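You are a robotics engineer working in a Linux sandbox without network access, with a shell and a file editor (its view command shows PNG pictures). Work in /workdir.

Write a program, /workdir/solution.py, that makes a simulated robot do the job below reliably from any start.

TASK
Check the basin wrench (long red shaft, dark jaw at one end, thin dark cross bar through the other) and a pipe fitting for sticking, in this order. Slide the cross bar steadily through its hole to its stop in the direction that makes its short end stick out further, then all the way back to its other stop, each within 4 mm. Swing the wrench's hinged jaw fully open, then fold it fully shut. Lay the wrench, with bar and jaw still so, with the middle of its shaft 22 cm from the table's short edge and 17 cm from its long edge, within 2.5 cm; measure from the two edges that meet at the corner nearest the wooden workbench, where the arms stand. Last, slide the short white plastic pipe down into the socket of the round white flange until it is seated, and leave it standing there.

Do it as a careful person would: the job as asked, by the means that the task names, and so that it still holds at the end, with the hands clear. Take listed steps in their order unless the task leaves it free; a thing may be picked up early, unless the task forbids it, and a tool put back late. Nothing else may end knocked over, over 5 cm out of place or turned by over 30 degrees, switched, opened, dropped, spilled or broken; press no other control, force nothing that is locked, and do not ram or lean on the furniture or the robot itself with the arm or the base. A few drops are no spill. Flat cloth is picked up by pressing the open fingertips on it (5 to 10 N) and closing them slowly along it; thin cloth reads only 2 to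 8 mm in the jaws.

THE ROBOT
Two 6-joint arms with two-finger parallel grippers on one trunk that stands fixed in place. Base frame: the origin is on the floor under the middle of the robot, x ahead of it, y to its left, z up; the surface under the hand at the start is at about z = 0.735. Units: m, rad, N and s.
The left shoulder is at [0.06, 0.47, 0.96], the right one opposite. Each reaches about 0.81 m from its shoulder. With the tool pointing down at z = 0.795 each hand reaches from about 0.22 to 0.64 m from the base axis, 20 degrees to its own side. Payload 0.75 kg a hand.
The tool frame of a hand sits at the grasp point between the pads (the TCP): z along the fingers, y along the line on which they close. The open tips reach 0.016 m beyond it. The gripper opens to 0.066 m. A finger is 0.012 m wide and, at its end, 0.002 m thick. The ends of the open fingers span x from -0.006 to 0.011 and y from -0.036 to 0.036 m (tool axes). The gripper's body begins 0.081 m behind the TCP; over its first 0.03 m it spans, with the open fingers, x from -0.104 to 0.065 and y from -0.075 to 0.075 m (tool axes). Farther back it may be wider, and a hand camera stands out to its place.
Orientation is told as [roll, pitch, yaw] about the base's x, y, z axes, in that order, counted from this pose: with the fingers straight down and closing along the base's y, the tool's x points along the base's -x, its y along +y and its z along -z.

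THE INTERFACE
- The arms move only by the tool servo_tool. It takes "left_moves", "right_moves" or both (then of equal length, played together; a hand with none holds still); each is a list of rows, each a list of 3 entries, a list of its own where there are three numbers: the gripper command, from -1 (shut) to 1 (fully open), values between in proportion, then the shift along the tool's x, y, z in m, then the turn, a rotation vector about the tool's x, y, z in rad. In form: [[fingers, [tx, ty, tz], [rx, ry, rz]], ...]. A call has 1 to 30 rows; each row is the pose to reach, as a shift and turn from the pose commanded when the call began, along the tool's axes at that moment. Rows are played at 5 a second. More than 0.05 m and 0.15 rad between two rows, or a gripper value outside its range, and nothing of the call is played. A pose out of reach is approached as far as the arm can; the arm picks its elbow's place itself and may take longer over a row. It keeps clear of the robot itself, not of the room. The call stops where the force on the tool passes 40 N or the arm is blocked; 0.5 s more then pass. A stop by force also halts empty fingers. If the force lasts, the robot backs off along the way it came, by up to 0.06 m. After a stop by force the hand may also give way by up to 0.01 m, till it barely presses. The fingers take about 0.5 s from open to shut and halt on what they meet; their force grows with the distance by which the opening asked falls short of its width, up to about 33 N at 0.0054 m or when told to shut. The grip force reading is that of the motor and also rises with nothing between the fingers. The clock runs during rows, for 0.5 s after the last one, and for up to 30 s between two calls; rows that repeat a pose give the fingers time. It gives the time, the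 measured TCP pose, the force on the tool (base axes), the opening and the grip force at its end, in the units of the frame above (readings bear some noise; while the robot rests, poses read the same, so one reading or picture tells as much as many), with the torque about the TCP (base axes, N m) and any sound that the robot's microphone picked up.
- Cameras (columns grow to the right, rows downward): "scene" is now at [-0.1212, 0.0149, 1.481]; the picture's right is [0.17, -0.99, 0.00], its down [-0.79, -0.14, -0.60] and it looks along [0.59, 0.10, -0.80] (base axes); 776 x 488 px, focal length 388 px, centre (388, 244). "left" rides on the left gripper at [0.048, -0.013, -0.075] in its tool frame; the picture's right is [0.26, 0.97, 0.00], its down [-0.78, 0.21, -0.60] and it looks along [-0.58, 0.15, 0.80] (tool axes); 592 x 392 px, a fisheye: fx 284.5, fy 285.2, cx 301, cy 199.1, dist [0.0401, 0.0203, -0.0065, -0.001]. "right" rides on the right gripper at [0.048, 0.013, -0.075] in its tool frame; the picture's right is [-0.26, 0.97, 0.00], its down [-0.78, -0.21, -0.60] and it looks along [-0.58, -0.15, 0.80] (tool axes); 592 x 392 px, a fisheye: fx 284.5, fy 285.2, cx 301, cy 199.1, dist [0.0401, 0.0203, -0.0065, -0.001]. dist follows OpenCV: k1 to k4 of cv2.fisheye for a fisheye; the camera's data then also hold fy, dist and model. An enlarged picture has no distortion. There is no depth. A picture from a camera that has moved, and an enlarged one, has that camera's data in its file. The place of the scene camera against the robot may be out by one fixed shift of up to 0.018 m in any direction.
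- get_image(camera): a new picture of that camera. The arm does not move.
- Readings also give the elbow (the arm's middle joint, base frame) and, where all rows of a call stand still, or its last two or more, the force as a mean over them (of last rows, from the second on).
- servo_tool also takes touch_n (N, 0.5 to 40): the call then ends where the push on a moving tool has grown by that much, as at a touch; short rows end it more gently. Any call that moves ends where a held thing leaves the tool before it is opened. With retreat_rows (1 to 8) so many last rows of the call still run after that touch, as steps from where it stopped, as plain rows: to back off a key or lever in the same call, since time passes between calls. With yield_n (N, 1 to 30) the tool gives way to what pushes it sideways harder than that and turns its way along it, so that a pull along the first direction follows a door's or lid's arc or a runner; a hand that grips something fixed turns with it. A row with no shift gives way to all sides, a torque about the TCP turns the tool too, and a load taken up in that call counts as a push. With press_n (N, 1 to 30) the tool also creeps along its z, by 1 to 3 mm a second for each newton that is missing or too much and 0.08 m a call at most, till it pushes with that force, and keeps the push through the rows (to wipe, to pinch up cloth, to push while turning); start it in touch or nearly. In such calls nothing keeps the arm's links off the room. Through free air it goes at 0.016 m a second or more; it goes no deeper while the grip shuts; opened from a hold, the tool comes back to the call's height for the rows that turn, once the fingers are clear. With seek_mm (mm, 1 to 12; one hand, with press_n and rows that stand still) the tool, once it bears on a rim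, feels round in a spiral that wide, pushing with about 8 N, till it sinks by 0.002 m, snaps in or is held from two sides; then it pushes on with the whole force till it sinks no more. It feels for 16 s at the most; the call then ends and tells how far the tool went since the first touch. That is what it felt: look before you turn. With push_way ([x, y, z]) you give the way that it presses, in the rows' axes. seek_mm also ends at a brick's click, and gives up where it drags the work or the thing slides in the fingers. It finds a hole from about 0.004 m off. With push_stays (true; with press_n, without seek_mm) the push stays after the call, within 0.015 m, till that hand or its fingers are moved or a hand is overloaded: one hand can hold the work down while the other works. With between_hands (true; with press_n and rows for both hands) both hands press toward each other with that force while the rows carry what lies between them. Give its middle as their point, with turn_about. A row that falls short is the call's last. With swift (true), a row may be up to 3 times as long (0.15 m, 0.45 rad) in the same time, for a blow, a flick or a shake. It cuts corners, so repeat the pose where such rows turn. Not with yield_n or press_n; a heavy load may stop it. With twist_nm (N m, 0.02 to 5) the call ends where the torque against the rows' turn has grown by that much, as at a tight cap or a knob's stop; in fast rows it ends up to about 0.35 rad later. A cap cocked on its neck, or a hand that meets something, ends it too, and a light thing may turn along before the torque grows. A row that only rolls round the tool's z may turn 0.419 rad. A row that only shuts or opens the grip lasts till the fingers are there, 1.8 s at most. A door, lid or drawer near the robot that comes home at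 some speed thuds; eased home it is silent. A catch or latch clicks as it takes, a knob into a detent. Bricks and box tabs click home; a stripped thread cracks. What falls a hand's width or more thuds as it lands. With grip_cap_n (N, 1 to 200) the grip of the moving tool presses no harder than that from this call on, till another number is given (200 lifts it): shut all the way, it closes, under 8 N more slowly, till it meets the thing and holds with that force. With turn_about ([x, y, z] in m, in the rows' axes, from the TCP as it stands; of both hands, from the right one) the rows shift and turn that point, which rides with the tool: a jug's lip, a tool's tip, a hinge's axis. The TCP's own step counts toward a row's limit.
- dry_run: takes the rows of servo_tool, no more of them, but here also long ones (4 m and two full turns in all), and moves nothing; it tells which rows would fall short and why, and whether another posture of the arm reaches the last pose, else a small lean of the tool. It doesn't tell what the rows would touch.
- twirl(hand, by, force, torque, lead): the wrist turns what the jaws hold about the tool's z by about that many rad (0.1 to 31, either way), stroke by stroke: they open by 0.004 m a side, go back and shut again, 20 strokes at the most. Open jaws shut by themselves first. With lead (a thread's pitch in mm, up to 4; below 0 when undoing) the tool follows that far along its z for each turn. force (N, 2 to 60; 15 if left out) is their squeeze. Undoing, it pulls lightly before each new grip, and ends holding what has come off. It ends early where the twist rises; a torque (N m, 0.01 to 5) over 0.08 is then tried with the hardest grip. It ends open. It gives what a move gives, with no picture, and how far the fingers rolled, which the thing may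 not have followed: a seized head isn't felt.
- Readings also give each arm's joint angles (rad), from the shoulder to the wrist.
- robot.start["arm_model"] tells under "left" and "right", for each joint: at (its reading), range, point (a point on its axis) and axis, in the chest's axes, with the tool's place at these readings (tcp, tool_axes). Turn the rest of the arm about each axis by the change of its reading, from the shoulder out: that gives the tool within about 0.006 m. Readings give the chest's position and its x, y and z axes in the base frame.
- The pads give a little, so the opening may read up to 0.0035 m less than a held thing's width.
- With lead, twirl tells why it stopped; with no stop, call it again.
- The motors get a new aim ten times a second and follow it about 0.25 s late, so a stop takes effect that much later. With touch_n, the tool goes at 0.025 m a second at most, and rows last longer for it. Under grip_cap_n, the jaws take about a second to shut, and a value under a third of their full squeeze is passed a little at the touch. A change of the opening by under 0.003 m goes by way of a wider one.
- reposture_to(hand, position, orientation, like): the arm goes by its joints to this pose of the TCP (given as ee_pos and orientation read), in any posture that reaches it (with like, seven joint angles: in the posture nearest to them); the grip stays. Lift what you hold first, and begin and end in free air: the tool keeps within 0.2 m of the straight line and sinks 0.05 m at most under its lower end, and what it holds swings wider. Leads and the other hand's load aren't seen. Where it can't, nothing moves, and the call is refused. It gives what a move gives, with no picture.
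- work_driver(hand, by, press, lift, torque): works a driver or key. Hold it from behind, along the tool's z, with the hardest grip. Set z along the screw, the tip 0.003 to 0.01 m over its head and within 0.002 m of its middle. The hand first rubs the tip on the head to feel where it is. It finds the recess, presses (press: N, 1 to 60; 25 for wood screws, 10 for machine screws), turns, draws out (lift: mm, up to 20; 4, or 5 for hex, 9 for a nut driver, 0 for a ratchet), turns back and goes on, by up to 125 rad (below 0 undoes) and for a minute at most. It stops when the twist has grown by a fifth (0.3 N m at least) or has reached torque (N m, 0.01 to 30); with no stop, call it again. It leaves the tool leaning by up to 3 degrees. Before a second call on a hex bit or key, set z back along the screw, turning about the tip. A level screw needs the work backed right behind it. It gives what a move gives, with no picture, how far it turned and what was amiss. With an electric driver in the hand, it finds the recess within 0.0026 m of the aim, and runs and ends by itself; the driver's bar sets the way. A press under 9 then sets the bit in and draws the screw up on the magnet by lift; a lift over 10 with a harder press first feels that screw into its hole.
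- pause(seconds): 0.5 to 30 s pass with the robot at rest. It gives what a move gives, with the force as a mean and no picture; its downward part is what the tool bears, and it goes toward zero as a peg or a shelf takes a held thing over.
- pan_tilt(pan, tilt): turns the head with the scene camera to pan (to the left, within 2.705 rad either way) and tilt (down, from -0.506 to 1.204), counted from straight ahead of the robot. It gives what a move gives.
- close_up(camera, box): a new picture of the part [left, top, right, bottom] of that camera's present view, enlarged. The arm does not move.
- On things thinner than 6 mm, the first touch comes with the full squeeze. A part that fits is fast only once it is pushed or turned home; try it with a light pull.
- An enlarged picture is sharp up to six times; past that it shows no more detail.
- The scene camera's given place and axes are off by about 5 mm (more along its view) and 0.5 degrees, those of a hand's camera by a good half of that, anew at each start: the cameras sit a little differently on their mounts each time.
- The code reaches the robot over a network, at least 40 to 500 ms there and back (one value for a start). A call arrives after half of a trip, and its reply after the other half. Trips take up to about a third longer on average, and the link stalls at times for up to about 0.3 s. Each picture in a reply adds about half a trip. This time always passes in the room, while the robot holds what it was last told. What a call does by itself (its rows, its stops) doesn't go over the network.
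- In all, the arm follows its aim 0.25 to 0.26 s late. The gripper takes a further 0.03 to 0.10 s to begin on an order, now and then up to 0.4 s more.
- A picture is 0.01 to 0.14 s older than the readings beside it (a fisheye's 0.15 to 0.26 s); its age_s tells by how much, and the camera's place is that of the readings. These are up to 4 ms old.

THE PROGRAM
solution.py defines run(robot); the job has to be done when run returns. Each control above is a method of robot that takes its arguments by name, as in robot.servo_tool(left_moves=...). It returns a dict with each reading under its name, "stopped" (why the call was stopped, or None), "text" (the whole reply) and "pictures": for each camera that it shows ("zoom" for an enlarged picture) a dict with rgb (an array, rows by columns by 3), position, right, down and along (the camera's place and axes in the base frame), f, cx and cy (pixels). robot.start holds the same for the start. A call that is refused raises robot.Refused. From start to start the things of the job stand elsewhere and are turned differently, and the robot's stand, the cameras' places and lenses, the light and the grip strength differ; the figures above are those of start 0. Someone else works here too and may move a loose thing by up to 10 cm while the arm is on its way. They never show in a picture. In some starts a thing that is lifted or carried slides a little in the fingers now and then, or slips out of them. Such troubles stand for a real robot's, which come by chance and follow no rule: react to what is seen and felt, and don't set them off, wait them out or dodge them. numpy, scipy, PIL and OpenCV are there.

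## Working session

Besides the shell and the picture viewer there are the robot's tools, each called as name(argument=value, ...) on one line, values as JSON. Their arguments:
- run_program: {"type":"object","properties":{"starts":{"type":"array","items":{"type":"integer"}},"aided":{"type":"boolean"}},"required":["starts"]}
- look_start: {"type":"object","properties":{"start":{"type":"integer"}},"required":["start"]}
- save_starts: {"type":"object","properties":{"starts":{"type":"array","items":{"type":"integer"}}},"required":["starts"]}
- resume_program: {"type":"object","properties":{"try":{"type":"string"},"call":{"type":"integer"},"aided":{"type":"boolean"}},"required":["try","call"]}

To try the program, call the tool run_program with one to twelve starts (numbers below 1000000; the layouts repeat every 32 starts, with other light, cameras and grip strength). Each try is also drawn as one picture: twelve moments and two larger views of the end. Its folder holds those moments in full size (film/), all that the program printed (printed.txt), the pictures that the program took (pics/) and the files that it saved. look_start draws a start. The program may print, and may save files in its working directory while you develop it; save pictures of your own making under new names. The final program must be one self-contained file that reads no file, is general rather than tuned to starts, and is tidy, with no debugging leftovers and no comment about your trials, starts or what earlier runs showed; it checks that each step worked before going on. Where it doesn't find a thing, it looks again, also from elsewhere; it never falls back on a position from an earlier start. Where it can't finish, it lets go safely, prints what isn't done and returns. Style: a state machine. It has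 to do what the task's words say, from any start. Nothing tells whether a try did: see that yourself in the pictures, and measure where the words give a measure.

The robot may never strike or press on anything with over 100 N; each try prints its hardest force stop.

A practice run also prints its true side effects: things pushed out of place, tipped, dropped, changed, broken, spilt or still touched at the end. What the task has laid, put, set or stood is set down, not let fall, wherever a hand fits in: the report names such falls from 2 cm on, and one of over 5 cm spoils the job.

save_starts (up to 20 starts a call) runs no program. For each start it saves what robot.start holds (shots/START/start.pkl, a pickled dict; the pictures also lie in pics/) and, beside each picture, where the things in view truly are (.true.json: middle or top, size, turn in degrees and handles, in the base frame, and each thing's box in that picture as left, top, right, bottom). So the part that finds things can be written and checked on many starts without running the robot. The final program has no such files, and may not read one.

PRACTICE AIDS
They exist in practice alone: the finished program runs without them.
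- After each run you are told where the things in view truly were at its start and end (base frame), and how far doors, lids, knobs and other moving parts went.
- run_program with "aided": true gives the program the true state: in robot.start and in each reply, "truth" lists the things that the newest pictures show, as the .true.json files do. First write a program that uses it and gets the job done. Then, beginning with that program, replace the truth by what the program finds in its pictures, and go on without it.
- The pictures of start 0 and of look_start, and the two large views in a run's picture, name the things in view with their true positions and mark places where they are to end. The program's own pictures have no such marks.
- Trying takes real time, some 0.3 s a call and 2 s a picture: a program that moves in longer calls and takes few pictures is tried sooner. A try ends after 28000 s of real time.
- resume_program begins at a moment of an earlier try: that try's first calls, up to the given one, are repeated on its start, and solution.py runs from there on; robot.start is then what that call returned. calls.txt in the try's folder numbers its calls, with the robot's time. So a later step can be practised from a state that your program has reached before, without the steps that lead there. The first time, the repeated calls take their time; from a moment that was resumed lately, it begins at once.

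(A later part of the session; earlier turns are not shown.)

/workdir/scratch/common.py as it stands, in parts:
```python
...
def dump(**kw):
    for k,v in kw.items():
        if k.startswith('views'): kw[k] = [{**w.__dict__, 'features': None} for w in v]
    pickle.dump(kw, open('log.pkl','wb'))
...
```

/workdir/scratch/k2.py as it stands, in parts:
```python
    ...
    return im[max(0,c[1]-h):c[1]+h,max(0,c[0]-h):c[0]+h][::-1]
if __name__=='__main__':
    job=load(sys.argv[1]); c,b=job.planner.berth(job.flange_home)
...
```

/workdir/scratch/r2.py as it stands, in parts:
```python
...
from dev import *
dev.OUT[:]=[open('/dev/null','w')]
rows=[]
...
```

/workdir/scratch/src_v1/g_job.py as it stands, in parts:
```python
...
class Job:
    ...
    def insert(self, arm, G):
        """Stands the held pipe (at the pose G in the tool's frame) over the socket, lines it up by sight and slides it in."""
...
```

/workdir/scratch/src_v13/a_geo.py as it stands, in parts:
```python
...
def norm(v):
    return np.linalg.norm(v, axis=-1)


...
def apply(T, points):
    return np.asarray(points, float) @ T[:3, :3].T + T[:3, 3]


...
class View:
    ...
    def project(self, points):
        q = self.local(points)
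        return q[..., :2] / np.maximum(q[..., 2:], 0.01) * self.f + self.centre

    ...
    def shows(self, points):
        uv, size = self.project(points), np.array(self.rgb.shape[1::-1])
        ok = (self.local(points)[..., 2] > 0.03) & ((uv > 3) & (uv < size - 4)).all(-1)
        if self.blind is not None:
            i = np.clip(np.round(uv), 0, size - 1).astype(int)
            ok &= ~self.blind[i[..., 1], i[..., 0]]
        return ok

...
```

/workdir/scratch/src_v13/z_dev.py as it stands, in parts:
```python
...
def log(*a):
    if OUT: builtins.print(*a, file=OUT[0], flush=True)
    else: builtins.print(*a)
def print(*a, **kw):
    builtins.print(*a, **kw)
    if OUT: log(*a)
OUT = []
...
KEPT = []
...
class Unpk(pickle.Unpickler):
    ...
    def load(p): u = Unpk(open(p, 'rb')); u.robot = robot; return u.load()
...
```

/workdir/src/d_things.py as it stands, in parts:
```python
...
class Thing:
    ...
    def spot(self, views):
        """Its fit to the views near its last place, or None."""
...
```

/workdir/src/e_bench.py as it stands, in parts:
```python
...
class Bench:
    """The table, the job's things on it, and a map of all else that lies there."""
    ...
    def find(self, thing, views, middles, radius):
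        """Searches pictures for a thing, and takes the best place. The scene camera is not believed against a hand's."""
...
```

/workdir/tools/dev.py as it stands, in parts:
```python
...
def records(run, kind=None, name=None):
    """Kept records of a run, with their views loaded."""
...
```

run_program(starts=[461,310,445,438,430,420,227,216,124,257,357,80], aided=true)

```text
start 461: the program ran to its end; ended at 525 s after 248 calls; force stops 0; side effects: none; picture: runs/076_start461/film.png
truly, at the start (base frame, m): wrench cross bar middle [0.231, 0.023, 0.744], slid to 0.008 (shut 0.0, open 0.03); wrench jaw middle [0.45, 0.19, 0.746], turned to 0.2 degrees (shut 0.0, open 60.0); basin wrench middle [0.342, 0.094, 0.745], turned 46.0 degrees; white pipe stub middle [0.438, -0.064, 0.746], turned -138.0 degrees; socket flange middle [0.438, 0.071, 0.751], turned 30.0 degrees; bagged supply tube middle [0.344, 0.286, 0.745], turned 43.0 degrees; brad box middle [0.569, 0.353, 0.746], turned 108.0 degrees; large roller wheel middle [0.501, 0.14, 0.747], turned to 0.7 degrees (shut 0.0, open 360.0); solder spool middle [0.645, 0.325, 0.756], turned 5.0 degrees; torpedo level middle [0.647, 0.234, 0.747], turned 136.0 degrees; spline roller middle [0.59, 0.135, 0.747], turned -3.0 degrees; rubber eraser block middle [0.517, -0.142, 0.747], turned 35.0 degrees; large screwdriver middle [0.604, 0.193, 0.748], turned 153.0 degrees; square key middle [0.544, -0.14, 0.742], turned -56.0 degrees; bagged drain plug middle [0.73, 0.245, 0.775], turned -45.0 degrees; rubber stopper middle [0.539, -0.167, 0.746], turned 45.0 degrees
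truly, at the end (base frame, m): wrench cross bar middle [0.341, -0.056, 0.744], slid to 0.0003 (shut 0.0, open 0.03); wrench jaw middle [0.383, 0.217, 0.746], turned to -0.0 degrees (shut 0.0, open 60.0); basin wrench middle [0.375, 0.073, 0.745], turned 92.0 degrees; white pipe stub middle [0.439, 0.072, 0.796], turned 132.0 degrees; socket flange middle [0.439, 0.072, 0.751], turned 31.0 degrees; bagged supply tube middle [0.344, 0.286, 0.745], turned 43.0 degrees
truly, parts that move: wrench cross bar slides from 0 (shut) to 30 (open) mm: 8 at the start, -0 to 30 on the way, 0.3 at the end; wrench jaw turns from 0 (shut) to 60 (open) degrees: 0.2 at the start, -0 to 60 on the way, -0 at the end; large roller wheel turns from 0 (shut) to 360 (open) degrees: 0.7 at the start, 0.7 to 0.7 on the way, 0.7 at the end; left tool box latch turns from 0 (shut) to 100 (open) degrees: 84 at the start, 84 to 84 on the way, 84 at the end; small roller wheel turns from 0 (shut) to 360 (open) degrees: 0.4 at the start, 0.4 to 0.4 on the way, 0.4 at the end
Trouble: the white pipe has been moved
Trouble: the white pipe is not where it was
Trouble: the white pipe is not where it was
The job is done.

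start 310: the program ran to its end; ended at 426 s after 226 calls; force stops 0; side effects: none; picture: runs/076_start310/film.png
truly, at the start (base frame, m): wrench cross bar middle [0.231, 0.05, 0.744], slid to 0.008 (shut 0.0, open 0.03); wrench jaw middle [0.45, 0.217, 0.746], turned to 0.2 degrees (shut 0.0, open 60.0); basin wrench middle [0.342, 0.121, 0.745], turned 46.0 degrees; white pipe stub middle [0.523, -0.075, 0.746], turned 51.0 degrees; socket flange middle [0.395, -0.008, 0.751], turned 43.0 degrees; bagged supply tube middle [0.379, 0.251, 0.745], turned 43.0 degrees; brad box middle [0.604, 0.317, 0.746], turned 108.0 degrees; rubber eraser block middle [0.552, -0.177, 0.747], turned 35.0 degrees; square key middle [0.58, -0.175, 0.742], turned -56.0 degrees; large roller wheel middle [0.537, 0.104, 0.747], turned to 0.7 degrees (shut 0.0, open 360.0); rubber stopper middle [0.574, -0.202, 0.746], turned 45.0 degrees; carpenter pencil middle [0.604, -0.139, 0.741], turned 27.0 degrees; steel coupler middle [0.604, -0.177, 0.744], turned 45.0 degrees; solder spool middle [0.681, 0.29, 0.756], turned 5.0 degrees; rubber washer middle [0.623, -0.156, 0.74], turned 45.0 degrees; midget wrench pouch middle [0.622, 0.021, 0.738], turned 44.0 degrees
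truly, at the end (base frame, m): wrench cross bar middle [0.437, -0.095, 0.744], slid to 0.0006 (shut 0.0, open 0.03); wrench jaw middle [0.376, 0.175, 0.746], turned to -0.0 degrees (shut 0.0, open 60.0); basin wrench middle [0.421, 0.038, 0.745], turned 113.0 degrees; folding table top [0.778, -0.141, 0.735], turned -45.0 degrees; white pipe stub middle [0.371, -0.017, 0.796], turned -3.0 degrees; socket flange middle [0.371, -0.017, 0.751], turned 42.0 degrees; bagged supply tube middle [0.379, 0.251, 0.745], turned 43.0 degrees
truly, parts that move: wrench cross bar slides from 0 (shut) to 30 (open) mm: 8 at the start, -0 to 30 on the way, 0.6 at the end; wrench jaw turns from 0 (shut) to 60 (open) degrees: 0.2 at the start, -0 to 60 on the way, -0 at the end; large roller wheel turns from 0 (shut) to 360 (open) degrees: 0.7 at the start, 0.7 to 0.7 on the way, 0.7 at the end; small roller wheel turns from 0 (shut) to 360 (open) degrees: 0.4 at the start, 0.4 to 0.4 on the way, 0.4 at the end
The job is done.

start 445: the program ran to its end; ended at 400 s after 206 calls; force stops 0; side effects: none; picture: runs/076_start445/film.png
truly, at the start (base frame, m): wrench cross bar middle [0.251, 0.031, 0.744], slid to 0.008 (shut 0.0, open 0.03); wrench jaw middle [0.47, 0.198, 0.746], turned to 0.2 degrees (shut 0.0, open 60.0); basin wrench middle [0.362, 0.103, 0.745], turned 46.0 degrees; white pipe stub middle [0.355, -0.075, 0.746], turned 178.0 degrees; socket flange middle [0.462, 0.016, 0.751], turned 108.0 degrees; bagged supply tube middle [0.379, 0.251, 0.745], turned 43.0 degrees; brad box middle [0.604, 0.317, 0.746], turned 108.0 degrees; large roller wheel middle [0.537, 0.104, 0.747], turned to 0.7 degrees (shut 0.0, open 360.0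); solder spool middle [0.681, 0.29, 0.756], turned 5.0 degrees; rubber stopper middle [0.574, -0.202, 0.746], turned 45.0 degrees; torpedo level middle [0.683, 0.198, 0.747], turned 136.0 degrees; spline roller middle [0.625, 0.099, 0.747], turned -3.0 degrees; steel coupler middle [0.604, -0.177, 0.744], turned 45.0 degrees; midget wrench pouch middle [0.622, 0.021, 0.738], turned 44.0 degrees; rubber washer middle [0.623, -0.156, 0.74], turned 45.0 degrees; large socket middle [0.636, -0.143, 0.748], turned 45.0 degrees
truly, at the end (base frame, m): wrench cross bar middle [0.301, -0.02, 0.744], slid to 0.0002 (shut 0.0, open 0.03); wrench jaw middle [0.52, 0.149, 0.746], turned to -0.0 degrees (shut 0.0, open 60.0); basin wrench middle [0.415, 0.05, 0.745], turned 48.0 degrees; folding table top [0.778, -0.141, 0.735], turned -45.0 degrees; white pipe stub middle [0.465, 0.011, 0.796], turned 104.0 degrees; socket flange middle [0.465, 0.011, 0.751], turned 109.0 degrees; bagged supply tube middle [0.379, 0.251, 0.745], turned 43.0 degrees
truly, parts that move: wrench cross bar slides from 0 (shut) to 30 (open) mm: 8 at the start, -0 to 30 on the way, 0.2 at the end; wrench jaw turns from 0 (shut) to 60 (open) degrees: 0.2 at the start, -0 to 60 on the way, -0 at the end; large roller wheel turns from 0 (shut) to 360 (open) degrees: 0.7 at the start, 0.7 to 0.7 on the way, 0.7 at the end; small roller wheel turns from 0 (shut) to 360 (open) degrees: 0.4 at the start, 0.4 to 0.4 on the way, 0.4 at the end; left tool box latch turns from 0 (shut) to 100 (open) degrees: 84 at the start, 84 to 84 on the way, 84 at the end
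The job is done.

start 438: the program ran to its end; ended at 447 s after 240 calls; force stops 0; side effects: none; picture: runs/076_start438/film.png
truly, at the start (base frame, m): wrench cross bar middle [0.231, 0.05, 0.744], slid to 0.008 (shut 0.0, open 0.03); wrench jaw middle [0.45, 0.217, 0.746], turned to 0.2 degrees (shut 0.0, open 60.0); basin wrench middle [0.342, 0.121, 0.745], turned 46.0 degrees; white pipe stub middle [0.523, -0.075, 0.746], turned 51.0 degrees; socket flange middle [0.395, -0.008, 0.751], turned 43.0 degrees; bagged supply tube middle [0.379, 0.251, 0.745], turned 43.0 degrees; brad box middle [0.604, 0.318, 0.746], turned 108.0 degrees; solder spool middle [0.681, 0.29, 0.756], turned 5.0 degrees; large roller wheel middle [0.537, 0.104, 0.747], turned to 0.7 degrees (shut 0.0, open 360.0); torpedo level middle [0.683, 0.199, 0.747], turned 136.0 degrees; rubber stopper middle [0.574, -0.202, 0.746], turned 45.0 degrees; spline roller middle [0.625, 0.1, 0.747], turned -3.0 degrees; steel coupler middle [0.604, -0.176, 0.744], turned 45.0 degrees; midget wrench pouch middle [0.622, 0.021, 0.738], turned 44.0 degrees; bagged drain plug middle [0.765, 0.21, 0.775], turned -45.0 degrees; large screwdriver middle [0.639, 0.158, 0.748], turned 153.0 degrees
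truly, at the end (base frame, m): wrench cross bar middle [0.438, -0.092, 0.744], slid to 0.0 (shut 0.0, open 0.03); wrench jaw middle [0.368, 0.176, 0.746], turned to 0.1 degrees (shut 0.0, open 60.0); basin wrench middle [0.418, 0.04, 0.745], turned 115.0 degrees; white pipe stub middle [0.376, -0.025, 0.796], turned 18.0 degrees; socket flange middle [0.376, -0.025, 0.751], turned 44.0 degrees; bagged supply tube middle [0.379, 0.251, 0.745], turned 43.0 degrees
truly, parts that move: wrench cross bar slides from 0 (shut) to 30 (open) mm: 8 at the start, -0 to 30 on the way, 0 at the end; wrench jaw turns from 0 (shut) to 60 (open) degrees: 0.2 at the start, -0 to 60 on the way, 0.1 at the end; large roller wheel turns from 0 (shut) to 360 (open) degrees: 0.7 at the start, 0.7 to 0.7 on the way, 0.7 at the end; small roller wheel turns from 0 (shut) to 360 (open) degrees: 0.4 at the start, 0.4 to 0.4 on the way, 0.4 at the end
Trouble: the basin wrench is not where it was
The job is done.

start 430: the program ran to its end; ended at 503 s after 269 calls; force stops 0; side effects: none; picture: runs/076_start430/film.png
truly, at the start (base frame, m): wrench cross bar middle [0.267, 0.042, 0.744], slid to 0.008 (shut 0.0, open 0.03); wrench jaw middle [0.486, 0.209, 0.746], turned to 0.2 degrees (shut 0.0, open 60.0); basin wrench middle [0.378, 0.114, 0.745], turned 46.0 degrees; white pipe stub middle [0.325, -0.073, 0.746], turned 134.0 degrees; socket flange middle [0.449, 0.015, 0.751], turned 45.0 degrees; bagged supply tube middle [0.379, 0.251, 0.745], turned 43.0 degrees; brad box middle [0.604, 0.318, 0.746], turned 108.0 degrees; large roller wheel middle [0.537, 0.104, 0.747], turned to 0.7 degrees (shut 0.0, open 360.0); rubber eraser block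 middle [0.552, -0.177, 0.747], turned 35.0 degrees; solder spool middle [0.681, 0.29, 0.756], turned 5.0 degrees; rubber stopper middle [0.574, -0.202, 0.746], turned 45.0 degrees; carpenter pencil middle [0.604, -0.139, 0.741], turned 27.0 degrees; midget wrench pouch middle [0.622, 0.021, 0.738], turned 44.0 degrees; steel coupler middle [0.604, -0.176, 0.744], turned 45.0 degrees; spline roller middle [0.625, 0.1, 0.747], turned -3.0 degrees; rubber washer middle [0.623, -0.155, 0.74], turned 45.0 degrees
truly, at the end (base frame, m): wrench cross bar middle [0.308, -0.036, 0.744], slid to 0.0007 (shut 0.0, open 0.03); wrench jaw middle [0.51, 0.152, 0.746], turned to 0.0 degrees (shut 0.0, open 60.0); basin wrench middle [0.414, 0.045, 0.745], turned 53.0 degrees; folding table top [0.778, -0.141, 0.735], turned -45.0 degrees; white pipe stub middle [0.468, 0.0, 0.796], turned 135.0 degrees; socket flange middle [0.468, 0.0, 0.751], turned 45.0 degrees; bagged supply tube middle [0.379, 0.251, 0.745], turned 43.0 degrees
truly, parts that move: wrench cross bar slides from 0 (shut) to 30 (open) mm: 8 at the start, -0 to 30 on the way, 0.7 at the end; wrench jaw turns from 0 (shut) to 60 (open) degrees: 0.2 at the start, -0 to 60 on the way, 0 at the end; large roller wheel turns from 0 (shut) to 360 (open) degrees: 0.7 at the start, 0.7 to 0.7 on the way, 0.7 at the end; small roller wheel turns from 0 (shut) to 360 (open) degrees: 0.4 at the start, 0.4 to 0.4 on the way, 0.4 at the end; left tool box latch turns from 0 (shut) to 100 (open) degrees: 84 at the start, 84 to 84 on the way, 84 at the end
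The job is done.

start 420: the program ran to its end; ended at 417 s after 200 calls; force stops 0; side effects: none; picture: runs/076_start420/film.png
truly, at the start (base frame, m): wrench cross bar middle [0.232, 0.001, 0.744], slid to 0.008 (shut 0.0, open 0.03); wrench jaw middle [0.451, 0.168, 0.746], turned to 0.2 degrees (shut 0.0, open 60.0); basin wrench middle [0.343, 0.072, 0.745], turned 46.0 degrees; white pipe stub middle [0.368, -0.037, 0.746], turned 60.0 degrees; socket flange middle [0.447, 0.071, 0.751], turned 38.0 degrees; bagged supply tube middle [0.344, 0.286, 0.745], turned 43.0 degrees; rubber eraser block middle [0.517, -0.142, 0.747], turned 35.0 degrees; square key middle [0.544, -0.14, 0.742], turned -56.0 degrees; rubber stopper middle [0.539, -0.167, 0.746], turned 45.0 degrees; dark nut middle [0.552, -0.13, 0.741], turned 45.0 degrees; brass slug middle [0.565, -0.121, 0.741], turned 45.0 degrees; steel coupler middle [0.569, -0.141, 0.744], turned 45.0 degrees; carpenter pencil middle [0.569, -0.104, 0.741], turned 27.0 degrees; rubber washer middle [0.587, -0.12, 0.74], turned 45.0 degrees; large socket middle [0.601, -0.108, 0.748], turned 45.0 degrees; brad box middle [0.569, 0.353, 0.746], turned 108.0 degrees
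truly, at the end (base frame, m): wrench cross bar middle [0.278, -0.019, 0.744], slid to 0.0002 (shut 0.0, open 0.03); wrench jaw middle [0.456, 0.194, 0.746], turned to 0.0 degrees (shut 0.0, open 60.0); basin wrench middle [0.374, 0.074, 0.745], turned 61.0 degrees; folding table top [0.742, -0.106, 0.735], turned -45.0 degrees; white pipe stub middle [0.446, 0.068, 0.796], turned 64.0 degrees; socket flange middle [0.446, 0.069, 0.751], turned 37.0 degrees; bagged supply tube middle [0.344, 0.286, 0.745], turned 43.0 degrees; brad box middle [0.569, 0.353, 0.746], turned 108.0 degrees
truly, parts that move: wrench cross bar slides from 0 (shut) to 30 (open) mm: 8 at the start, -0 to 30 on the way, 0.2 at the end; wrench jaw turns from 0 (shut) to 60 (open) degrees: 0.2 at the start, 0 to 60 on the way, 0 at the end; left tool box latch turns from 0 (shut) to 100 (open) degrees: 84 at the start, 84 to 84 on the way, 84 at the end; large roller wheel turns from 0 (shut) to 360 (open) degrees: 0.7 at the start, 0.7 to 0.7 on the way, 0.7 at the end; small roller wheel turns from 0 (shut) to 360 (open) degrees: 0.4 at the start, 0.4 to 0.4 on the way, 0.4 at the end
The job is done.

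start 227: the program ran to its end; ended at 572 s after 283 calls; force stops 0; side effects: none; picture: runs/076_start227/film.png
truly, at the start (base frame, m): wrench cross bar middle [0.299, 0.085, 0.745], slid to 0.008 (shut 0.0, open 0.03); wrench jaw middle [0.518, 0.252, 0.746], turned to 0.2 degrees (shut 0.0, open 60.0); basin wrench middle [0.41, 0.156, 0.745], turned 46.0 degrees; white pipe stub middle [0.429, -0.156, 0.746], turned 11.0 degrees; socket flange middle [0.436, 0.045, 0.751], turned 44.0 degrees; bagged supply tube middle [0.379, 0.251, 0.745], turned 43.0 degrees; large roller wheel middle [0.536, 0.103, 0.747], turned to 0.8 degrees (shut 0.0, open 360.0); brad box middle [0.604, 0.317, 0.746], turned 108.0 degrees; rubber eraser block middle [0.552, -0.177, 0.747], turned 35.0 degrees
truly, at the end (base frame, m): wrench cross bar middle [0.418, -0.096, 0.744], slid to 0.0012 (shut 0.0, open 0.03); wrench jaw middle [0.368, 0.176, 0.746], turned to 0.5 degrees (shut 0.0, open 60.0); basin wrench middle [0.408, 0.037, 0.745], turned 111.0 degrees; folding table top [0.778, -0.141, 0.735], turned -45.0 degrees; white pipe stub middle [0.463, 0.074, 0.796], turned -30.0 degrees; socket flange middle [0.463, 0.074, 0.751], turned 44.0 degrees; bagged supply tube middle [0.378, 0.253, 0.745], turned 42.0 degrees
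truly, parts that move: wrench cross bar slides from 0 (shut) to 30 (open) mm: 8 at the start, -0 to 30 on the way, 1.2 at the end; wrench jaw turns from 0 (shut) to 60 (open) degrees: 0.2 at the start, -0 to 60 on the way, 0.5 at the end; large roller wheel turns from 0 (shut) to 360 (open) degrees: 0.8 at the start, 0.8 to 0.8 on the way, 0.8 at the end; small roller wheel turns from 0 (shut) to 360 (open) degrees: 0.1 at the start, 0.1 to 0.1 on the way, 0.1 at the end
Trouble: the basin wrench has been moved
Trouble: the pipe has tipped in the fingers
The job is done.

start 216: the program ran to its end; ended at 464 s after 226 calls; force stops 0; side effects: none; picture: runs/076_start216/film.png
truly, at the start (base frame, m): wrench cross bar middle [0.318, 0.072, 0.744], slid to 0.008 (shut 0.0, open 0.03); wrench jaw middle [0.537, 0.238, 0.746], turned to 0.1 degrees (shut 0.0, open 60.0); basin wrench middle [0.429, 0.143, 0.745], turned 46.0 degrees; white pipe stub middle [0.451, -0.12, 0.746], turned -146.0 degrees; socket flange middle [0.46, 0.031, 0.751], turned -84.0 degrees; bagged supply tube middle [0.379, 0.251, 0.745], turned 43.0 degrees; rubber eraser block middle [0.552, -0.177, 0.747], turned 35.0 degrees; large roller wheel middle [0.537, 0.104, 0.747], turned to 0.7 degrees (shut 0.0, open 360.0); square key middle [0.58, -0.175, 0.742], turned -56.0 degrees; rubber stopper middle [0.574, -0.202, 0.746], turned 45.0 degrees; carpenter pencil middle [0.604, -0.139, 0.741], turned 27.0 degrees; brass slug middle [0.6, -0.157, 0.741], turned 45.0 degrees; steel coupler middle [0.604, -0.177, 0.744], turned 45.0 degrees; midget wrench pouch middle [0.622, 0.021, 0.738], turned 44.0 degrees; rubber washer middle [0.623, -0.156, 0.74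], turned 45.0 degrees; brad box middle [0.604, 0.317, 0.746], turned 108.0 degrees
truly, at the end (base frame, m): wrench cross bar middle [0.317, -0.046, 0.744], slid to 0.0004 (shut 0.0, open 0.03); wrench jaw middle [0.5, 0.161, 0.746], turned to 0.0 degrees (shut 0.0, open 60.0); basin wrench middle [0.416, 0.044, 0.745], turned 59.0 degrees; folding table top [0.778, -0.141, 0.735], turned -45.0 degrees; white pipe stub middle [0.483, 0.03, 0.796], turned 105.0 degrees; socket flange middle [0.483, 0.03, 0.751], turned -81.0 degrees; bagged supply tube middle [0.379, 0.251, 0.745], turned 43.0 degrees
truly, parts that move: wrench cross bar slides from 0 (shut) to 30 (open) mm: 8 at the start, -0 to 30 on the way, 0.4 at the end; wrench jaw turns from 0 (shut) to 60 (open) degrees: 0.1 at the start, 0 to 60 on the way, 0 at the end; large roller wheel turns from 0 (shut) to 360 (open) degrees: 0.7 at the start, 0.7 to 0.7 on the way, 0.7 at the end; small roller wheel turns from 0 (shut) to 360 (open) degrees: 0.4 at the start, 0.4 to 0.4 on the way, 0.4 at the end; left tool box latch turns from 0 (shut) to 100 (open) degrees: 84 at the start, 84 to 84 on the way, 84 at the end
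The job is done.

start 124: the program ran to its end; ended at 320 s after 178 calls; force stops 0; side effects: none; picture: runs/076_start124/film.png
truly, at the start (base frame, m): wrench cross bar middle [0.298, 0.47, 0.744], slid to 0.008 (shut 0.0, open 0.03); wrench jaw middle [0.571, 0.433, 0.746], turned to 0.2 degrees (shut 0.0, open 60.0); basin wrench middle [0.426, 0.442, 0.745], turned 1.0 degrees; folding table top [0.55, -0.05, 0.735], turned -90.0 degrees; white pipe stub middle [0.297, 0.299, 0.746], turned -49.0 degrees; socket flange middle [0.461, 0.283, 0.751], turned -166.0 degrees; rubber stopper middle [0.363, 0.051, 0.746], turned 0.0 degrees; rubber eraser block middle [0.365, 0.084, 0.747], turned -10.0 degrees; square key middle [0.386, 0.066, 0.742], turned -101.0 degrees; steel coupler middle [0.402, 0.048, 0.744], turned 0.0 degrees; dark nut middle [0.398, 0.067, 0.741], turned 0.0 degrees; wooden dowel middle [0.392, -0.041, 0.741], turned -2.0 degrees; green cap middle [0.374, -0.069, 0.744], turned 0.0 degrees; brass slug middle [0.414, 0.065, 0.741], turned 0.0 degrees; rubber washer middle [0.43, 0.05, 0.74], turned 0.0 degrees; carpenter pencil middle [0.429, 0.075, 0.741], turned -18.0 degrees
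truly, at the end (base frame, m): wrench cross bar middle [0.3, 0.383, 0.744], slid to 0.0 (shut 0.0, open 0.03); wrench jaw middle [0.574, 0.342, 0.746], turned to -0.0 degrees (shut 0.0, open 60.0); basin wrench middle [0.43, 0.349, 0.745], turned 2.0 degrees; folding table top [0.55, -0.05, 0.735], turned -90.0 degrees; white pipe stub middle [0.462, 0.281, 0.796], turned -85.0 degrees; socket flange middle [0.462, 0.281, 0.751], turned -166.0 degrees; right tool box latch middle [0.307, -0.53, 0.924], turned to 84.0 degrees (shut 0.0, open 100.0); braided connector middle [0.427, -0.444, 0.816], turned -90.0 degrees; copper pipe middle [0.449, -0.469, 0.803], turned 4.0 degrees; oil tin cap middle [0.442, -0.59, 0.787], turned 100.0 degrees; hand cleaner jar middle [0.486, -0.522, 0.791], turned 119.0 degrees; tool box middle [0.477, -0.382, 0.834], turned -90.0 degrees; cutting oil tin middle [0.477, -0.584, 0.787], turned 100.0 degrees; ferrule pack middle [0.467, -0.424, 0.801], turned -102.0 degrees; primer can cap middle [0.556, -0.495, 0.856], turned 0.0 degrees; brass plug middle [0.461, -0.489, 0.77], turned 0.0 degrees
truly, parts that move: wrench cross bar slides from 0 (shut) to 30 (open) mm: 8 at the start, -0 to 30 on the way, 0 at the end; wrench jaw turns from 0 (shut) to 60 (open) degrees: 0.2 at the start, -0 to 60 on the way, -0 at the end; right tool box latch turns from 0 (shut) to 100 (open) degrees: 84 at the start, 84 to 84 on the way, 84 at the end; left tool box latch turns from 0 (shut) to 100 (open) degrees: 84 at the start, 84 to 84 on the way, 84 at the end; large roller wheel turns from 0 (shut) to 360 (open) degrees: 0.7 at the start, 0.7 to 0.7 on the way, 0.7 at the end; small roller wheel turns from 0 (shut) to 360 (open) degrees: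 0.4 at the start, 0.4 to 0.4 on the way, 0.4 at the end
Trouble: the left arm could not be calibrated
The job is done.

start 257: the program ran to its end; ended at 351 s after 199 calls; force stops 0; side effects: none; picture: runs/076_start257/film.png
truly, at the start (base frame, m): wrench cross bar middle [0.243, 0.091, 0.744], slid to 0.008 (shut 0.0, open 0.03); wrench jaw middle [0.462, 0.258, 0.746], turned to 0.2 degrees (shut 0.0, open 60.0); basin wrench middle [0.353, 0.162, 0.745], turned 46.0 degrees; white pipe stub middle [0.358, -0.076, 0.746], turned 89.0 degrees; socket flange middle [0.419, 0.059, 0.751], turned 163.0 degrees; bagged supply tube middle [0.344, 0.286, 0.745], turned 43.0 degrees; large roller wheel middle [0.501, 0.14, 0.747], turned to 0.7 degrees (shut 0.0, open 360.0); rubber stopper middle [0.539, -0.167, 0.746], turned 45.0 degrees; steel coupler middle [0.569, -0.141, 0.744], turned 45.0 degrees; midget wrench pouch middle [0.587, 0.056, 0.738], turned 44.0 degrees; brad box middle [0.569, 0.353, 0.746], turned 108.0 degrees; rubber washer middle [0.587, -0.12, 0.74], turned 45.0 degrees; large socket middle [0.601, -0.108, 0.748], turned 45.0 degrees; spline roller middle [0.59, 0.135, 0.747], turned -3.0 degrees; solder spool middle [0.645, 0.325, 0.756], turned 5.0 degrees; thin wrench middle [0.66, -0.017, 0.745], turned 41.0 degrees
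truly, at the end (base frame, m): wrench cross bar middle [0.268, -0.004, 0.744], slid to 0.0 (shut 0.0, open 0.03); wrench jaw middle [0.471, 0.184, 0.746], turned to -0.0 degrees (shut 0.0, open 60.0); basin wrench middle [0.376, 0.076, 0.745], turned 54.0 degrees; folding table top [0.742, -0.106, 0.735], turned -45.0 degrees; white pipe stub middle [0.447, 0.053, 0.796], turned 63.0 degrees; socket flange middle [0.447, 0.053, 0.751], turned 162.0 degrees; bagged supply tube middle [0.344, 0.286, 0.745], turned 43.0 degrees; brad box middle [0.569, 0.353, 0.746], turned 108.0 degrees; left tool box latch middle [0.701, -0.408, 0.924], turned to 84.0 degrees (shut 0.0, open 100.0)
truly, parts that move: wrench cross bar slides from 0 (shut) to 30 (open) mm: 8 at the start, -0 to 30 on the way, 0 at the end; wrench jaw turns from 0 (shut) to 60 (open) degrees: 0.2 at the start, 0 to 60 on the way, -0 at the end; large roller wheel turns from 0 (shut) to 360 (open) degrees: 0.7 at the start, 0.7 to 0.7 on the way, 0.7 at the end; left tool box latch turns from 0 (shut) to 100 (open) degrees: 84 at the start, 84 to 84 on the way, 84 at the end; small roller wheel turns from 0 (shut) to 360 (open) degrees: 0.4 at the start, 0.4 to 0.4 on the way, 0.4 at the end
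The job is done.

start 357: the program ran to its end; ended at 338 s after 194 calls; force stops 0; side effects: none; picture: runs/076_start357/film.png
truly, at the start (base frame, m): wrench cross bar middle [0.248, -0.08, 0.744], slid to 0.008 (shut 0.0, open 0.03); wrench jaw middle [0.521, -0.117, 0.746], turned to 0.2 degrees (shut 0.0, open 60.0); basin wrench middle [0.376, -0.108, 0.745], turned 1.0 degrees; folding table top [0.45, -0.6, 0.735], turned -90.0 degrees; white pipe stub middle [0.252, -0.333, 0.746], turned -4.0 degrees; socket flange middle [0.38, -0.293, 0.751], turned -90.0 degrees; large roller wheel middle [0.453, -0.256, 0.747], turned to 0.7 degrees (shut 0.0, open 360.0); midget wrench pouch middle [0.455, -0.375, 0.738], turned -1.0 degrees; spline roller middle [0.512, -0.322, 0.747], turned -48.0 degrees; bagged supply tube middle [0.445, -0.041, 0.745], turned -2.0 degrees; amber screwdriver middle [0.399, -0.453, 0.751], turned -179.0 degrees; rubber eraser block middle [0.265, -0.466, 0.747], turned -10.0 degrees; carpenter pencil middle [0.329, -0.475, 0.741], turned -18.0 degrees; brass slug middle [0.314, -0.485, 0.741], turned 0.0 degrees; square key middle [0.286, -0.484, 0.742], turned -101.0 degrees; dark nut middle [0.298, -0.483, 0.741], turned 0.0 degrees
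truly, at the end (base frame, m): wrench cross bar middle [0.2, -0.188, 0.744], slid to 0.0 (shut 0.0, open 0.03); wrench jaw middle [0.476, -0.205, 0.746], turned to 0.1 degrees (shut 0.0, open 60.0); basin wrench middle [0.332, -0.21, 0.745], turned 7.0 degrees; folding table top [0.45, -0.6, 0.735], turned -90.0 degrees; white pipe stub middle [0.38, -0.29, 0.796], turned 38.0 degrees; socket flange middle [0.379, -0.29, 0.751], turned -89.0 degrees; left tool box latch middle [0.207, -0.784, 0.924], turned to 84.0 degrees (shut 0.0, open 100.0); steel coupler middle [0.302, -0.502, 0.744], turned 0.0 degrees; rubber stopper middle [0.263, -0.499, 0.746], turned 0.0 degrees; large socket middle [0.349, -0.501, 0.748], turned 0.0 degrees; wooden dowel middle [0.292, -0.591, 0.741], turned -2.0 degrees; pocket screwdriver middle [0.333, -0.607, 0.744], turned -4.0 degrees; rubber eraser block middle [0.265, -0.466, 0.747], turned -10.0 degrees; rubber washer middle [0.33, -0.5, 0.74], turned 0.0 degrees; brass slug middle [0.314, -0.485, 0.741], turned 0.0 degrees; square key middle [0.286, -0.484, 0.742], turned -101.0 degrees
truly, parts that move: wrench cross bar slides from 0 (shut) to 30 (open) mm: 8 at the start, -0 to 30 on the way, 0 at the end; wrench jaw turns from 0 (shut) to 60 (open) degrees: 0.2 at the start, -0 to 60 on the way, 0.1 at the end; large roller wheel turns from 0 (shut) to 360 (open) degrees: 0.7 at the start, 0.7 to 0.7 on the way, 0.7 at the end; small roller wheel turns from 0 (shut) to 360 (open) degrees: 0.4 at the start, 0.4 to 0.4 on the way, 0.4 at the end; left tool box latch turns from 0 (shut) to 100 (open) degrees: 84 at the start, 84 to 84 on the way, 84 at the end
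Trouble: the basin wrench is not where it was
The job is done.

start 80: the program ran to its end; ended at 358 s after 195 calls; force stops 0; side effects: none; picture: runs/076_start80/film.png
truly, at the start (base frame, m): wrench cross bar middle [0.298, 0.01, 0.744], slid to 0.008 (shut 0.0, open 0.03); wrench jaw middle [0.517, 0.176, 0.746], turned to 0.2 degrees (shut 0.0, open 60.0); basin wrench middle [0.409, 0.081, 0.745], turned 46.0 degrees; white pipe stub middle [0.456, -0.153, 0.746], turned 33.0 degrees; socket flange middle [0.453, -0.008, 0.751], turned -24.0 degrees; bagged supply tube middle [0.379, 0.251, 0.745], turned 43.0 degrees; rubber eraser block middle [0.552, -0.177, 0.747], turned 35.0 degrees; square key middle [0.58, -0.175, 0.742], turned -56.0 degrees; rubber stopper middle [0.574, -0.202, 0.746], turned 45.0 degrees; dark nut middle [0.588, -0.165, 0.741], turned 45.0 degrees; brass slug middle [0.6, -0.156, 0.741], turned 45.0 degrees; carpenter pencil middle [0.604, -0.139, 0.741], turned 27.0 degrees; steel coupler middle [0.604, -0.176, 0.744], turned 45.0 degrees; rubber washer middle [0.623, -0.155, 0.74], turned 45.0 degrees; large socket middle [0.637, -0.143, 0.748], turned 45.0 degrees; large roller wheel middle [0.537, 0.104, 0.747], turned to 0.7 degrees (shut 0.0, open 360.0)
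truly, at the end (base frame, m): wrench cross bar middle [0.311, -0.039, 0.744], slid to 0.0002 (shut 0.0, open 0.03); wrench jaw middle [0.513, 0.149, 0.746], turned to -0.0 degrees (shut 0.0, open 60.0); basin wrench middle [0.418, 0.041, 0.745], turned 54.0 degrees; white pipe stub middle [0.453, -0.007, 0.796], turned -91.0 degrees; socket flange middle [0.453, -0.007, 0.751], turned -24.0 degrees; bagged supply tube middle [0.379, 0.251, 0.745], turned 43.0 degrees
truly, parts that move: wrench cross bar slides from 0 (shut) to 30 (open) mm: 8 at the start, -0 to 30 on the way, 0.2 at the end; wrench jaw turns from 0 (shut) to 60 (open) degrees: 0.2 at the start, -0 to 60 on the way, -0 at the end; large roller wheel turns from 0 (shut) to 360 (open) degrees: 0.7 at the start, 0.7 to 0.7 on the way, 0.7 at the end; small roller wheel turns from 0 (shut) to 360 (open) degrees: 0.4 at the start, 0.4 to 0.4 on the way, 0.4 at the end; left tool box latch turns from 0 (shut) to 100 (open) degrees: 84 at the start, 84 to 84 on the way, 84 at the end
The job is done.
```

```bash
cd /workdir && cat > scratch/q2.py <<'E'
import sys, time; sys.path.insert(0,'tools')
from dev import *
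import dev
dev.OUT[:] = [open('/dev/null','w')]
NAMES={'basin wrench':('basin wrench',Wrench),'white pipe':('white pipe stub',Pipe),'flange':('socket flange',Flange)}
rng=np.random.default_rng(0)
def plain(th, v):
    pts=apply(th.pose, th.core); ok=v.shows(pts)
    uv=np.round(v.project(pts[ok])).astype(int)
    light=np.log(v.rgb[uv[:,1],uv[:,0]]+6.0).mean(1)-np.log(v.white+6.0).mean()
    return (light>-1.0).sum()/len(pts)
def work(run):
    rows=[]
    for r in records(run,'watch'):
        tn,C=NAMES[r['name']]; th=C(); th.x=r['x']; t=np.array(r['truth'][tn]['centre'])
        b=Bench(None); b.on_table=None
        t0=time.time(); s=[th.spot([v]) for v in r['views']]; dt=time.time()-t0
        tr=copy.copy(th); f=None
        if not any(s) and b.find(tr,r['views'],[th.x]*2,0.11): f=(round(norm((tr.x-th.x)[:2])*1000), round(norm(tr.x[:2]-t[:2])*1000))
        a=rng.uniform(0,6.3); fake=copy.copy(th); fake.x=th.x.copy(); fake.x[:2]+=rng.uniform(0.05,0.1)*np.array([np.cos(a),np.sin(a)])
        fs=[fake.spot([v]) for v in r['views']]; tr=copy.copy(fake); ff=None
        if b.find(tr,r['views'],[fake.x]*2,0.11): ff=round(norm(tr.x[:2]-t[:2])*1000)
        rows.append(dict(run=r['run'],name=r['name'],pic=[os.path.basename(v.path)[:3] for v in r['views']],off=round(norm(th.x[:2]-t[:2])*1000),s=[x is not None for x in s],f=f,dt=round(dt,1),pl=[round(plain(th,v),2) for v in r['views']],
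            fs=[x is not None and round(norm((x.x-fake.x)[:2])*1000) for x in fs],ff=ff,fpl=[round(plain(fake,v),2) for v in r['views']]))
        dev.KEPT.clear()
    return rows
if __name__=='__main__':
    from multiprocessing import Pool
    runs=[os.path.basename(p) for p in sorted(glob.glob('runs/'+sys.argv[1]+'*'))]
    rows=sum(Pool(2).map(work,runs,1),[])
    pickle.dump(rows,open('scratch/q2.pkl','wb'))
    for n in NAMES:
        R=[r for r in rows if r['name']==n]
        print(n,len(R),'hand',sum(r['s'][0] for r in R),'scene',sum(r['s'][1] for r in R),'any',sum(any(r['s']) for r in R),'dt',np.mean([r['dt'] for r in R]).round(1),
              '| fake spotted',sum(any(r['fs']) for r in R),'found',sum(r['ff'] is not None and r['ff']<15 for r in R),'wrong',sum(r['ff'] is not None and r['ff']>=15 for r in R))
    for r in rows:
        if not any(r['s']): print('unseen',r['run'],r['name'],r['pic'],r['off'],r['f'],[float(p) for p in r['pl']])
E
time OMP_NUM_THREADS=1 OPENBLAS_NUM_THREADS=1 python3 scratch/q2.py 076_
```

```text
basin wrench 36 hand 16 scene 34 any 34 dt 0.6 | fake spotted 1 found 33 wrong 0
white pipe 86 hand 23 scene 71 any 77 dt 0.6 | fake spotted 14 found 61 wrong 13
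flange 96 hand 39 scene 63 any 76 dt 0.2 | fake spotted 7 found 69 wrong 0
unseen 076_start124 basin wrench ['182', '183'] 9 None [0.23, 0.15]
unseen 076_start227 basin wrench ['174', '175'] 89 (88, 1) [0.15, 0.38]
unseen 076_start227 flange ['226', '227'] 1 None [0.44, 0.0]
unseen 076_start257 flange ['082', '083'] 9 None [0.12, 0.12]
unseen 076_start257 flange ['102', '103'] 9 None [0.06, 0.12]
unseen 076_start257 flange ['205', '207'] 10 None [0.0, 0.5]
unseen 076_start310 flange ['082', '083'] 5 None [0.0, 0.12]
unseen 076_start310 flange ['102', '103'] 5 None [0.0, 0.31]
unseen 076_start310 white pipe ['102', '104'] 6 None [0.0, 0.19]
unseen 076_start310 white pipe ['146', '148'] 6 None [0.0, 0.19]
unseen 076_start310 white pipe ['152', '154'] 6 None [0.0, 0.14]
unseen 076_start357 flange ['098', '099'] 6 None [0.0, 0.25]
unseen 076_start357 flange ['117', '118'] 6 None [0.0, 0.38]
unseen 076_start420 flange ['084', '085'] 6 None [0.12, 0.25]
unseen 076_start420 flange ['179', '180'] 6 None [0.44, 0.31]
unseen 076_start420 flange ['207', '209'] 6 None [0.0, 0.56]
unseen 076_start430 flange ['084', '085'] 10 None [0.38, 0.12]
unseen 076_start430 flange ['105', '106'] 10 None [0.44, 0.38]
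unseen 076_start430 flange ['126', '127'] 10 None [0.06, 0.12]
unseen 076_start438 flange ['082', '083'] 8 None [0.0, 0.12]
unseen 076_start438 flange ['102', '103'] 8 None [0.0, 0.38]
unseen 076_start438 white pipe ['102', '104'] 10 None [0.0, 0.1]
unseen 076_start438 white pipe ['159', '161'] 10 None [0.05, 0.29]
unseen 076_start438 white pipe ['166', '168'] 10 None [0.1, 0.14]
unseen 076_start445 flange ['083', '084'] 7 None [0.38, 0.44]
unseen 076_start445 flange ['103', '104'] 7 None [0.38, 0.44]
unseen 076_start461 white pipe ['083', '085'] 4 (75, 74) [0.0, 0.0]
unseen 076_start461 white pipe ['111', '114'] 4 None [0.0, 0.0]
unseen 076_start461 white pipe ['133', '135'] 4 None [0.0, 0.14]
unseen 076_start80 flange ['082', '083'] 6 None [0.25, 0.19]
unseen 076_start80 flange ['102', '103'] 6 None [0.38, 0.38]
real	3m56.443s
user	7m26.401s
sys	0m3.160s
```

```bash
cd /workdir && grep -n -B6 -A12 "has been moved" runs/076_start461/out.txt | cut -c1-230; grep -n -B3 -A6 "not where it was" runs/076_start461/out.txt | cut -c1-230; echo; grep -n -B5 -A2 "has been moved" runs/076_start227/out.txt | cut -c1-230; grep calibrated runs/076_start124/out.txt
```

```text
37-   down [ 0.  -2.9 -2.1 -6.9  2.2  0.2]
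38-   held 0.0088 [ 0.3 -1.8 -2.3 -5.3  1.   0.3] W 341,94,745 y46 t0 | 0.0079 | 0.3 | P 438,-64,746 y-138 t0 | F 438,71,751 y30 t0
39-   track flange [(0.16, 0.62, [-9.0, -4.0, 0.0, 0.0])]
40-   track white pipe []
41-   track white pipe []
42-   find white pipe [(0.2, 0.79, [0.366, -0.051]), (0.15, 0.57, [0.335, -0.122]), (0.14, 0.61, [0.334, -0.121]), (0.13, 0.45, [0.318, -0.044]), (0.04, 0.47, [0.375, -0.131])]
43:Trouble: the white pipe has been moved
44-== recover W 341,94,745 y46 t0 | 0.0079 | 0.3 | P 438,-64,746 y-138 t0 | F 438,71,751 y30 t0
45-== survey W 342,94,745 y46 t0 | 0.0078 | 0.3 | P 438,-64,746 y-138 t0 | F 438,71,751 y30 t0
46-   track basin wrench [(0.42, 0.72, [-0.0, -0.0, 0.0, -2.0])]
47-   parts [0.64, 0.7, 0.9] [ 0.1  0.1  0.   1.   0.3 11.6] slide 7.5 jaw 1.0 0.4 0.92
48-   track flange [(0.55, 0.93, [-0.0, 0.0, 0.0, 0.0])]
49-   track white pipe []
50-   find white pipe [(0.58, 0.87, [0.44, -0.06]), (0.53, 0.88, [0.44, -0.06]), (0.44, 0.86, [0.44, -0.06]), (0.36, 0.86, [0.44, -0.06]), (0.33, 0.87, [0.44, -0.06])]
51-   track white pipe [(0.35, 0.87, [-0.0, -1.0, 0.0, -1.0])]
52-== slide_bar_out W 342,94,745 y46 t0 | 0.0078 | 0.3 | P 438,-64,746 y-138 t0 | F 438,71,751 y30 t0
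53-plan basin wrench 1 0.85 right [ 60.  47.  78.  10.  54. -88.]
54-   track basin wrench [(0.4, 0.79, [-0.0, 0.0, 0.0, 1.0])]
55-   parts [0.65, 0.89, 0.0] [  0.1   0.1   0.    1.5   0.3 100. ] slide 8.0 jaw 0.4 0.4 0.0
134-== seat_pipe W 375,73,745 y92 t0 | 0.0003 | -0.0 | P 438,-64,746 y-138 t0 | F 438,71,751 y30 t0
135-plan white pipe 0 0.95 right [ 51.  43.  91. -34.  22.  36.]
136-   track white pipe [(0.03, 0.39, [22.0, -24.0, 0.0, 106.0])]
137:Trouble: the white pipe is not where it was
138-== recover W 375,73,745 y92 t0 | 0.0003 | -0.0 | P 457,-131,745 y-143 t53 | F 438,71,751 y30 t0
139-== survey W 375,73,745 y92 t0 | 0.0003 | -0.0 | P 457,-131,745 y-143 t53 | F 438,71,751 y30 t0
140-   track basin wrench [(0.46, 0.78, [-0.0, -0.0, 0.0, -0.0])]
141-   parts [0.75, 0.76, 0.88] [0.1 0.1 0.  1.  0.3 8. ] slide 0.4 jaw -0.5 -0.4 0.9
142-   track flange [(0.64, 0.92, [-0.0, 0.0, 0.0, 0.0])]
143-   track white pipe [(0.01, 0.28, [15.0, -28.0, 0.0, 31.0])]
--
147-== seat_pipe W 375,73,745 y92 t0 | 0.0003 | -0.0 | P 458,-131,745 y-143 t54 | F 438,71,751 y30 t0
148-plan white pipe 0 0.53 left [  32.   29.  124.   48.   44. -140.]
149-   track white pipe [(0.18, 0.61, [29.0, 37.0, 0.0, -72.0])]
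150:Trouble: the white pipe is not where it was
151-== recover W 375,73,745 y92 t0 | 0.0003 | -0.0 | P 458,-131,745 y-143 t54 | F 438,71,751 y30 t0
152-== survey W 375,73,745 y92 t0 | 0.0003 | -0.0 | P 458,-131,745 y-143 t54 | F 438,71,751 y30 t0
153-   track basin wrench [(0.46, 0.78, [-0.0, -0.0, 0.0, -0.0])]
154-   parts [0.74, 0.76, 0.89] [0.1 0.1 0.  1.  0.3 8. ] slide 0.4 jaw -0.5 -0.5 0.89
155-   track flange [(0.64, 0.92, [0.0, 0.0, 0.0, 0.0])]
156-   track white pipe [(0.12, 0.58, [-7.0, -8.0, 0.0, 62.0])]

108-   track basin wrench [(-0.0, 0.21, [-25.0, -14.0, 0.0, -4.0])]
109-   find basin wrench [(0.44, 0.76, [0.334, 0.065]), (0.1, 0.43, [0.313, 0.028]), (0.1, 0.43, [0.345, 0.083]), (0.05, 0.37, [0.323, 0.047])]
110-   parts [0.64, 0.79, 0.94] [ 0.1  0.1  0.   1.4  0.5 14.2] slide -0.1 jaw 1.5 0.1 0.94
111-   track white pipe []
112-   track white pipe [(0.32, 0.75, [1.0, 0.0, 0.0, -6.0])]
113:Trouble: the basin wrench has been moved
114-== recover W 334,64,745 y59 t0 | 0.0 | 0.0 | P 429,-156,746 y11 t0 | F 437,45,751 y44 t0
115-== survey W 334,64,745 y59 t0 | 0.0 | 0.0 | P 429,-156,746 y11 t0 | F 438,45,751 y44 t0
calibrated left 7 687 True [  0.     0.03   0.12  -7.43 -14.44 -49.69] [ 3.3 -3.9  0.4] [-0.65  0.1   0.04] 2.4
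Trouble: the left arm could not be calibrated
calibrated left 7 611 True [ 0.   -0.    0.07 -4.03 -4.19 -7.97] [ 3.1 -2.8  0.1] [-0.18  0.23 -0.  ] 0.25
```

```bash
cd /workdir && python3 - <<'E'
import pickle, numpy as np
rows=pickle.load(open('scratch/q2.pkl','rb'))
for n in ('basin wrench','white pipe','flange'):
    R=[r for r in rows if r['name']==n]
    print(n,'fake spots',[(r['fs']) for r in R if any(r['fs'])])
    M=[r for r in R if not any(r['fs']) and r['ff'] is None]
    print('  missed',len(M),'plain>0.8',sum(max(r['fpl'])>0.8 for r in M))
    for k in (0,1): print('  view',k,'true: plain>0.8',sum(r['pl'][k]>0.8 for r in R),'of these unspotted',sum(r['pl'][k]>0.8 and not r['s'][k] for r in R))
E
sed -n 143,146p runs/076_start461/out.txt | cut -c1-250; sed -n 156,162p runs/076_start461/out.txt | cut -c1-250
```

```text
basin wrench fake spots [[30, False]]
  missed 3 plain>0.8 1
  view 0 true: plain>0.8 0 of these unspotted 0
  view 1 true: plain>0.8 0 of these unspotted 0
white pipe fake spots [[30, 12], [False, 43], [41, False], [38, False], [False, 53], [33, 37], [False, 51], [False, 44], [26, False], [False, 51], [False, 54], [17, False], [False, 54], [26, False]]
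  missed 12 plain>0.8 2
  view 0 true: plain>0.8 2 of these unspotted 1
  view 1 true: plain>0.8 73 of these unspotted 2
flange fake spots [[35, False], [21, False], [23, False], [22, False], [25, False], [25, False], [17, False]]
  missed 25 plain>0.8 1
  view 0 true: plain>0.8 7 of these unspotted 0
  view 1 true: plain>0.8 56 of these unspotted 0
   track white pipe [(0.01, 0.28, [15.0, -28.0, 0.0, 31.0])]
   find white pipe [(0.2, 0.84, [0.23, 0.202]), (0.2, 0.87, [0.236, 0.21]), (0.12, 0.42, [0.662, -0.387]), (0.12, 0.47, [0.588, 0.241]), (0.12, 0.5, [0.568, 0.235])]
   track white pipe [(0.08, 0.68, [-12.0, -3.0, 0.0, -25.0])]
   find white pipe [(0.32, 0.76, [0.27, 0.209]), (0.32, 0.71, [0.27, 0.24]), (0.28, 0.68, [0.251, 0.228]), (0.28, 0.84, [0.278, 0.221])]
   track white pipe [(0.12, 0.58, [-7.0, -8.0, 0.0, 62.0])]
   find white pipe [(0.22, 0.9, [0.461, -0.127]), (0.19, 0.87, [0.236, 0.21]), (0.19, 0.85, [0.388, 0.347]), (0.13, 0.44, [0.663, -0.385]), (0.12, 0.49, [0.568, 0.235])]
   track white pipe [(0.2, 0.88, [-1.0, -1.0, 0.0, 2.0])]
== seat_pipe W 375,73,745 y92 t0 | 0.0003 | -0.0 | P 458,-131,745 y-143 t54 | F 438,71,751 y30 t0
plan white pipe 0 3.43 right [  48.   39.   99.  -37.   34. -142.]
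   track white pipe [(0.24, 0.98, [1.0, 1.0, 0.0, 2.0])]
   down [ 1.6  1.5 -0.1  5.9  2.6  0.8]
```

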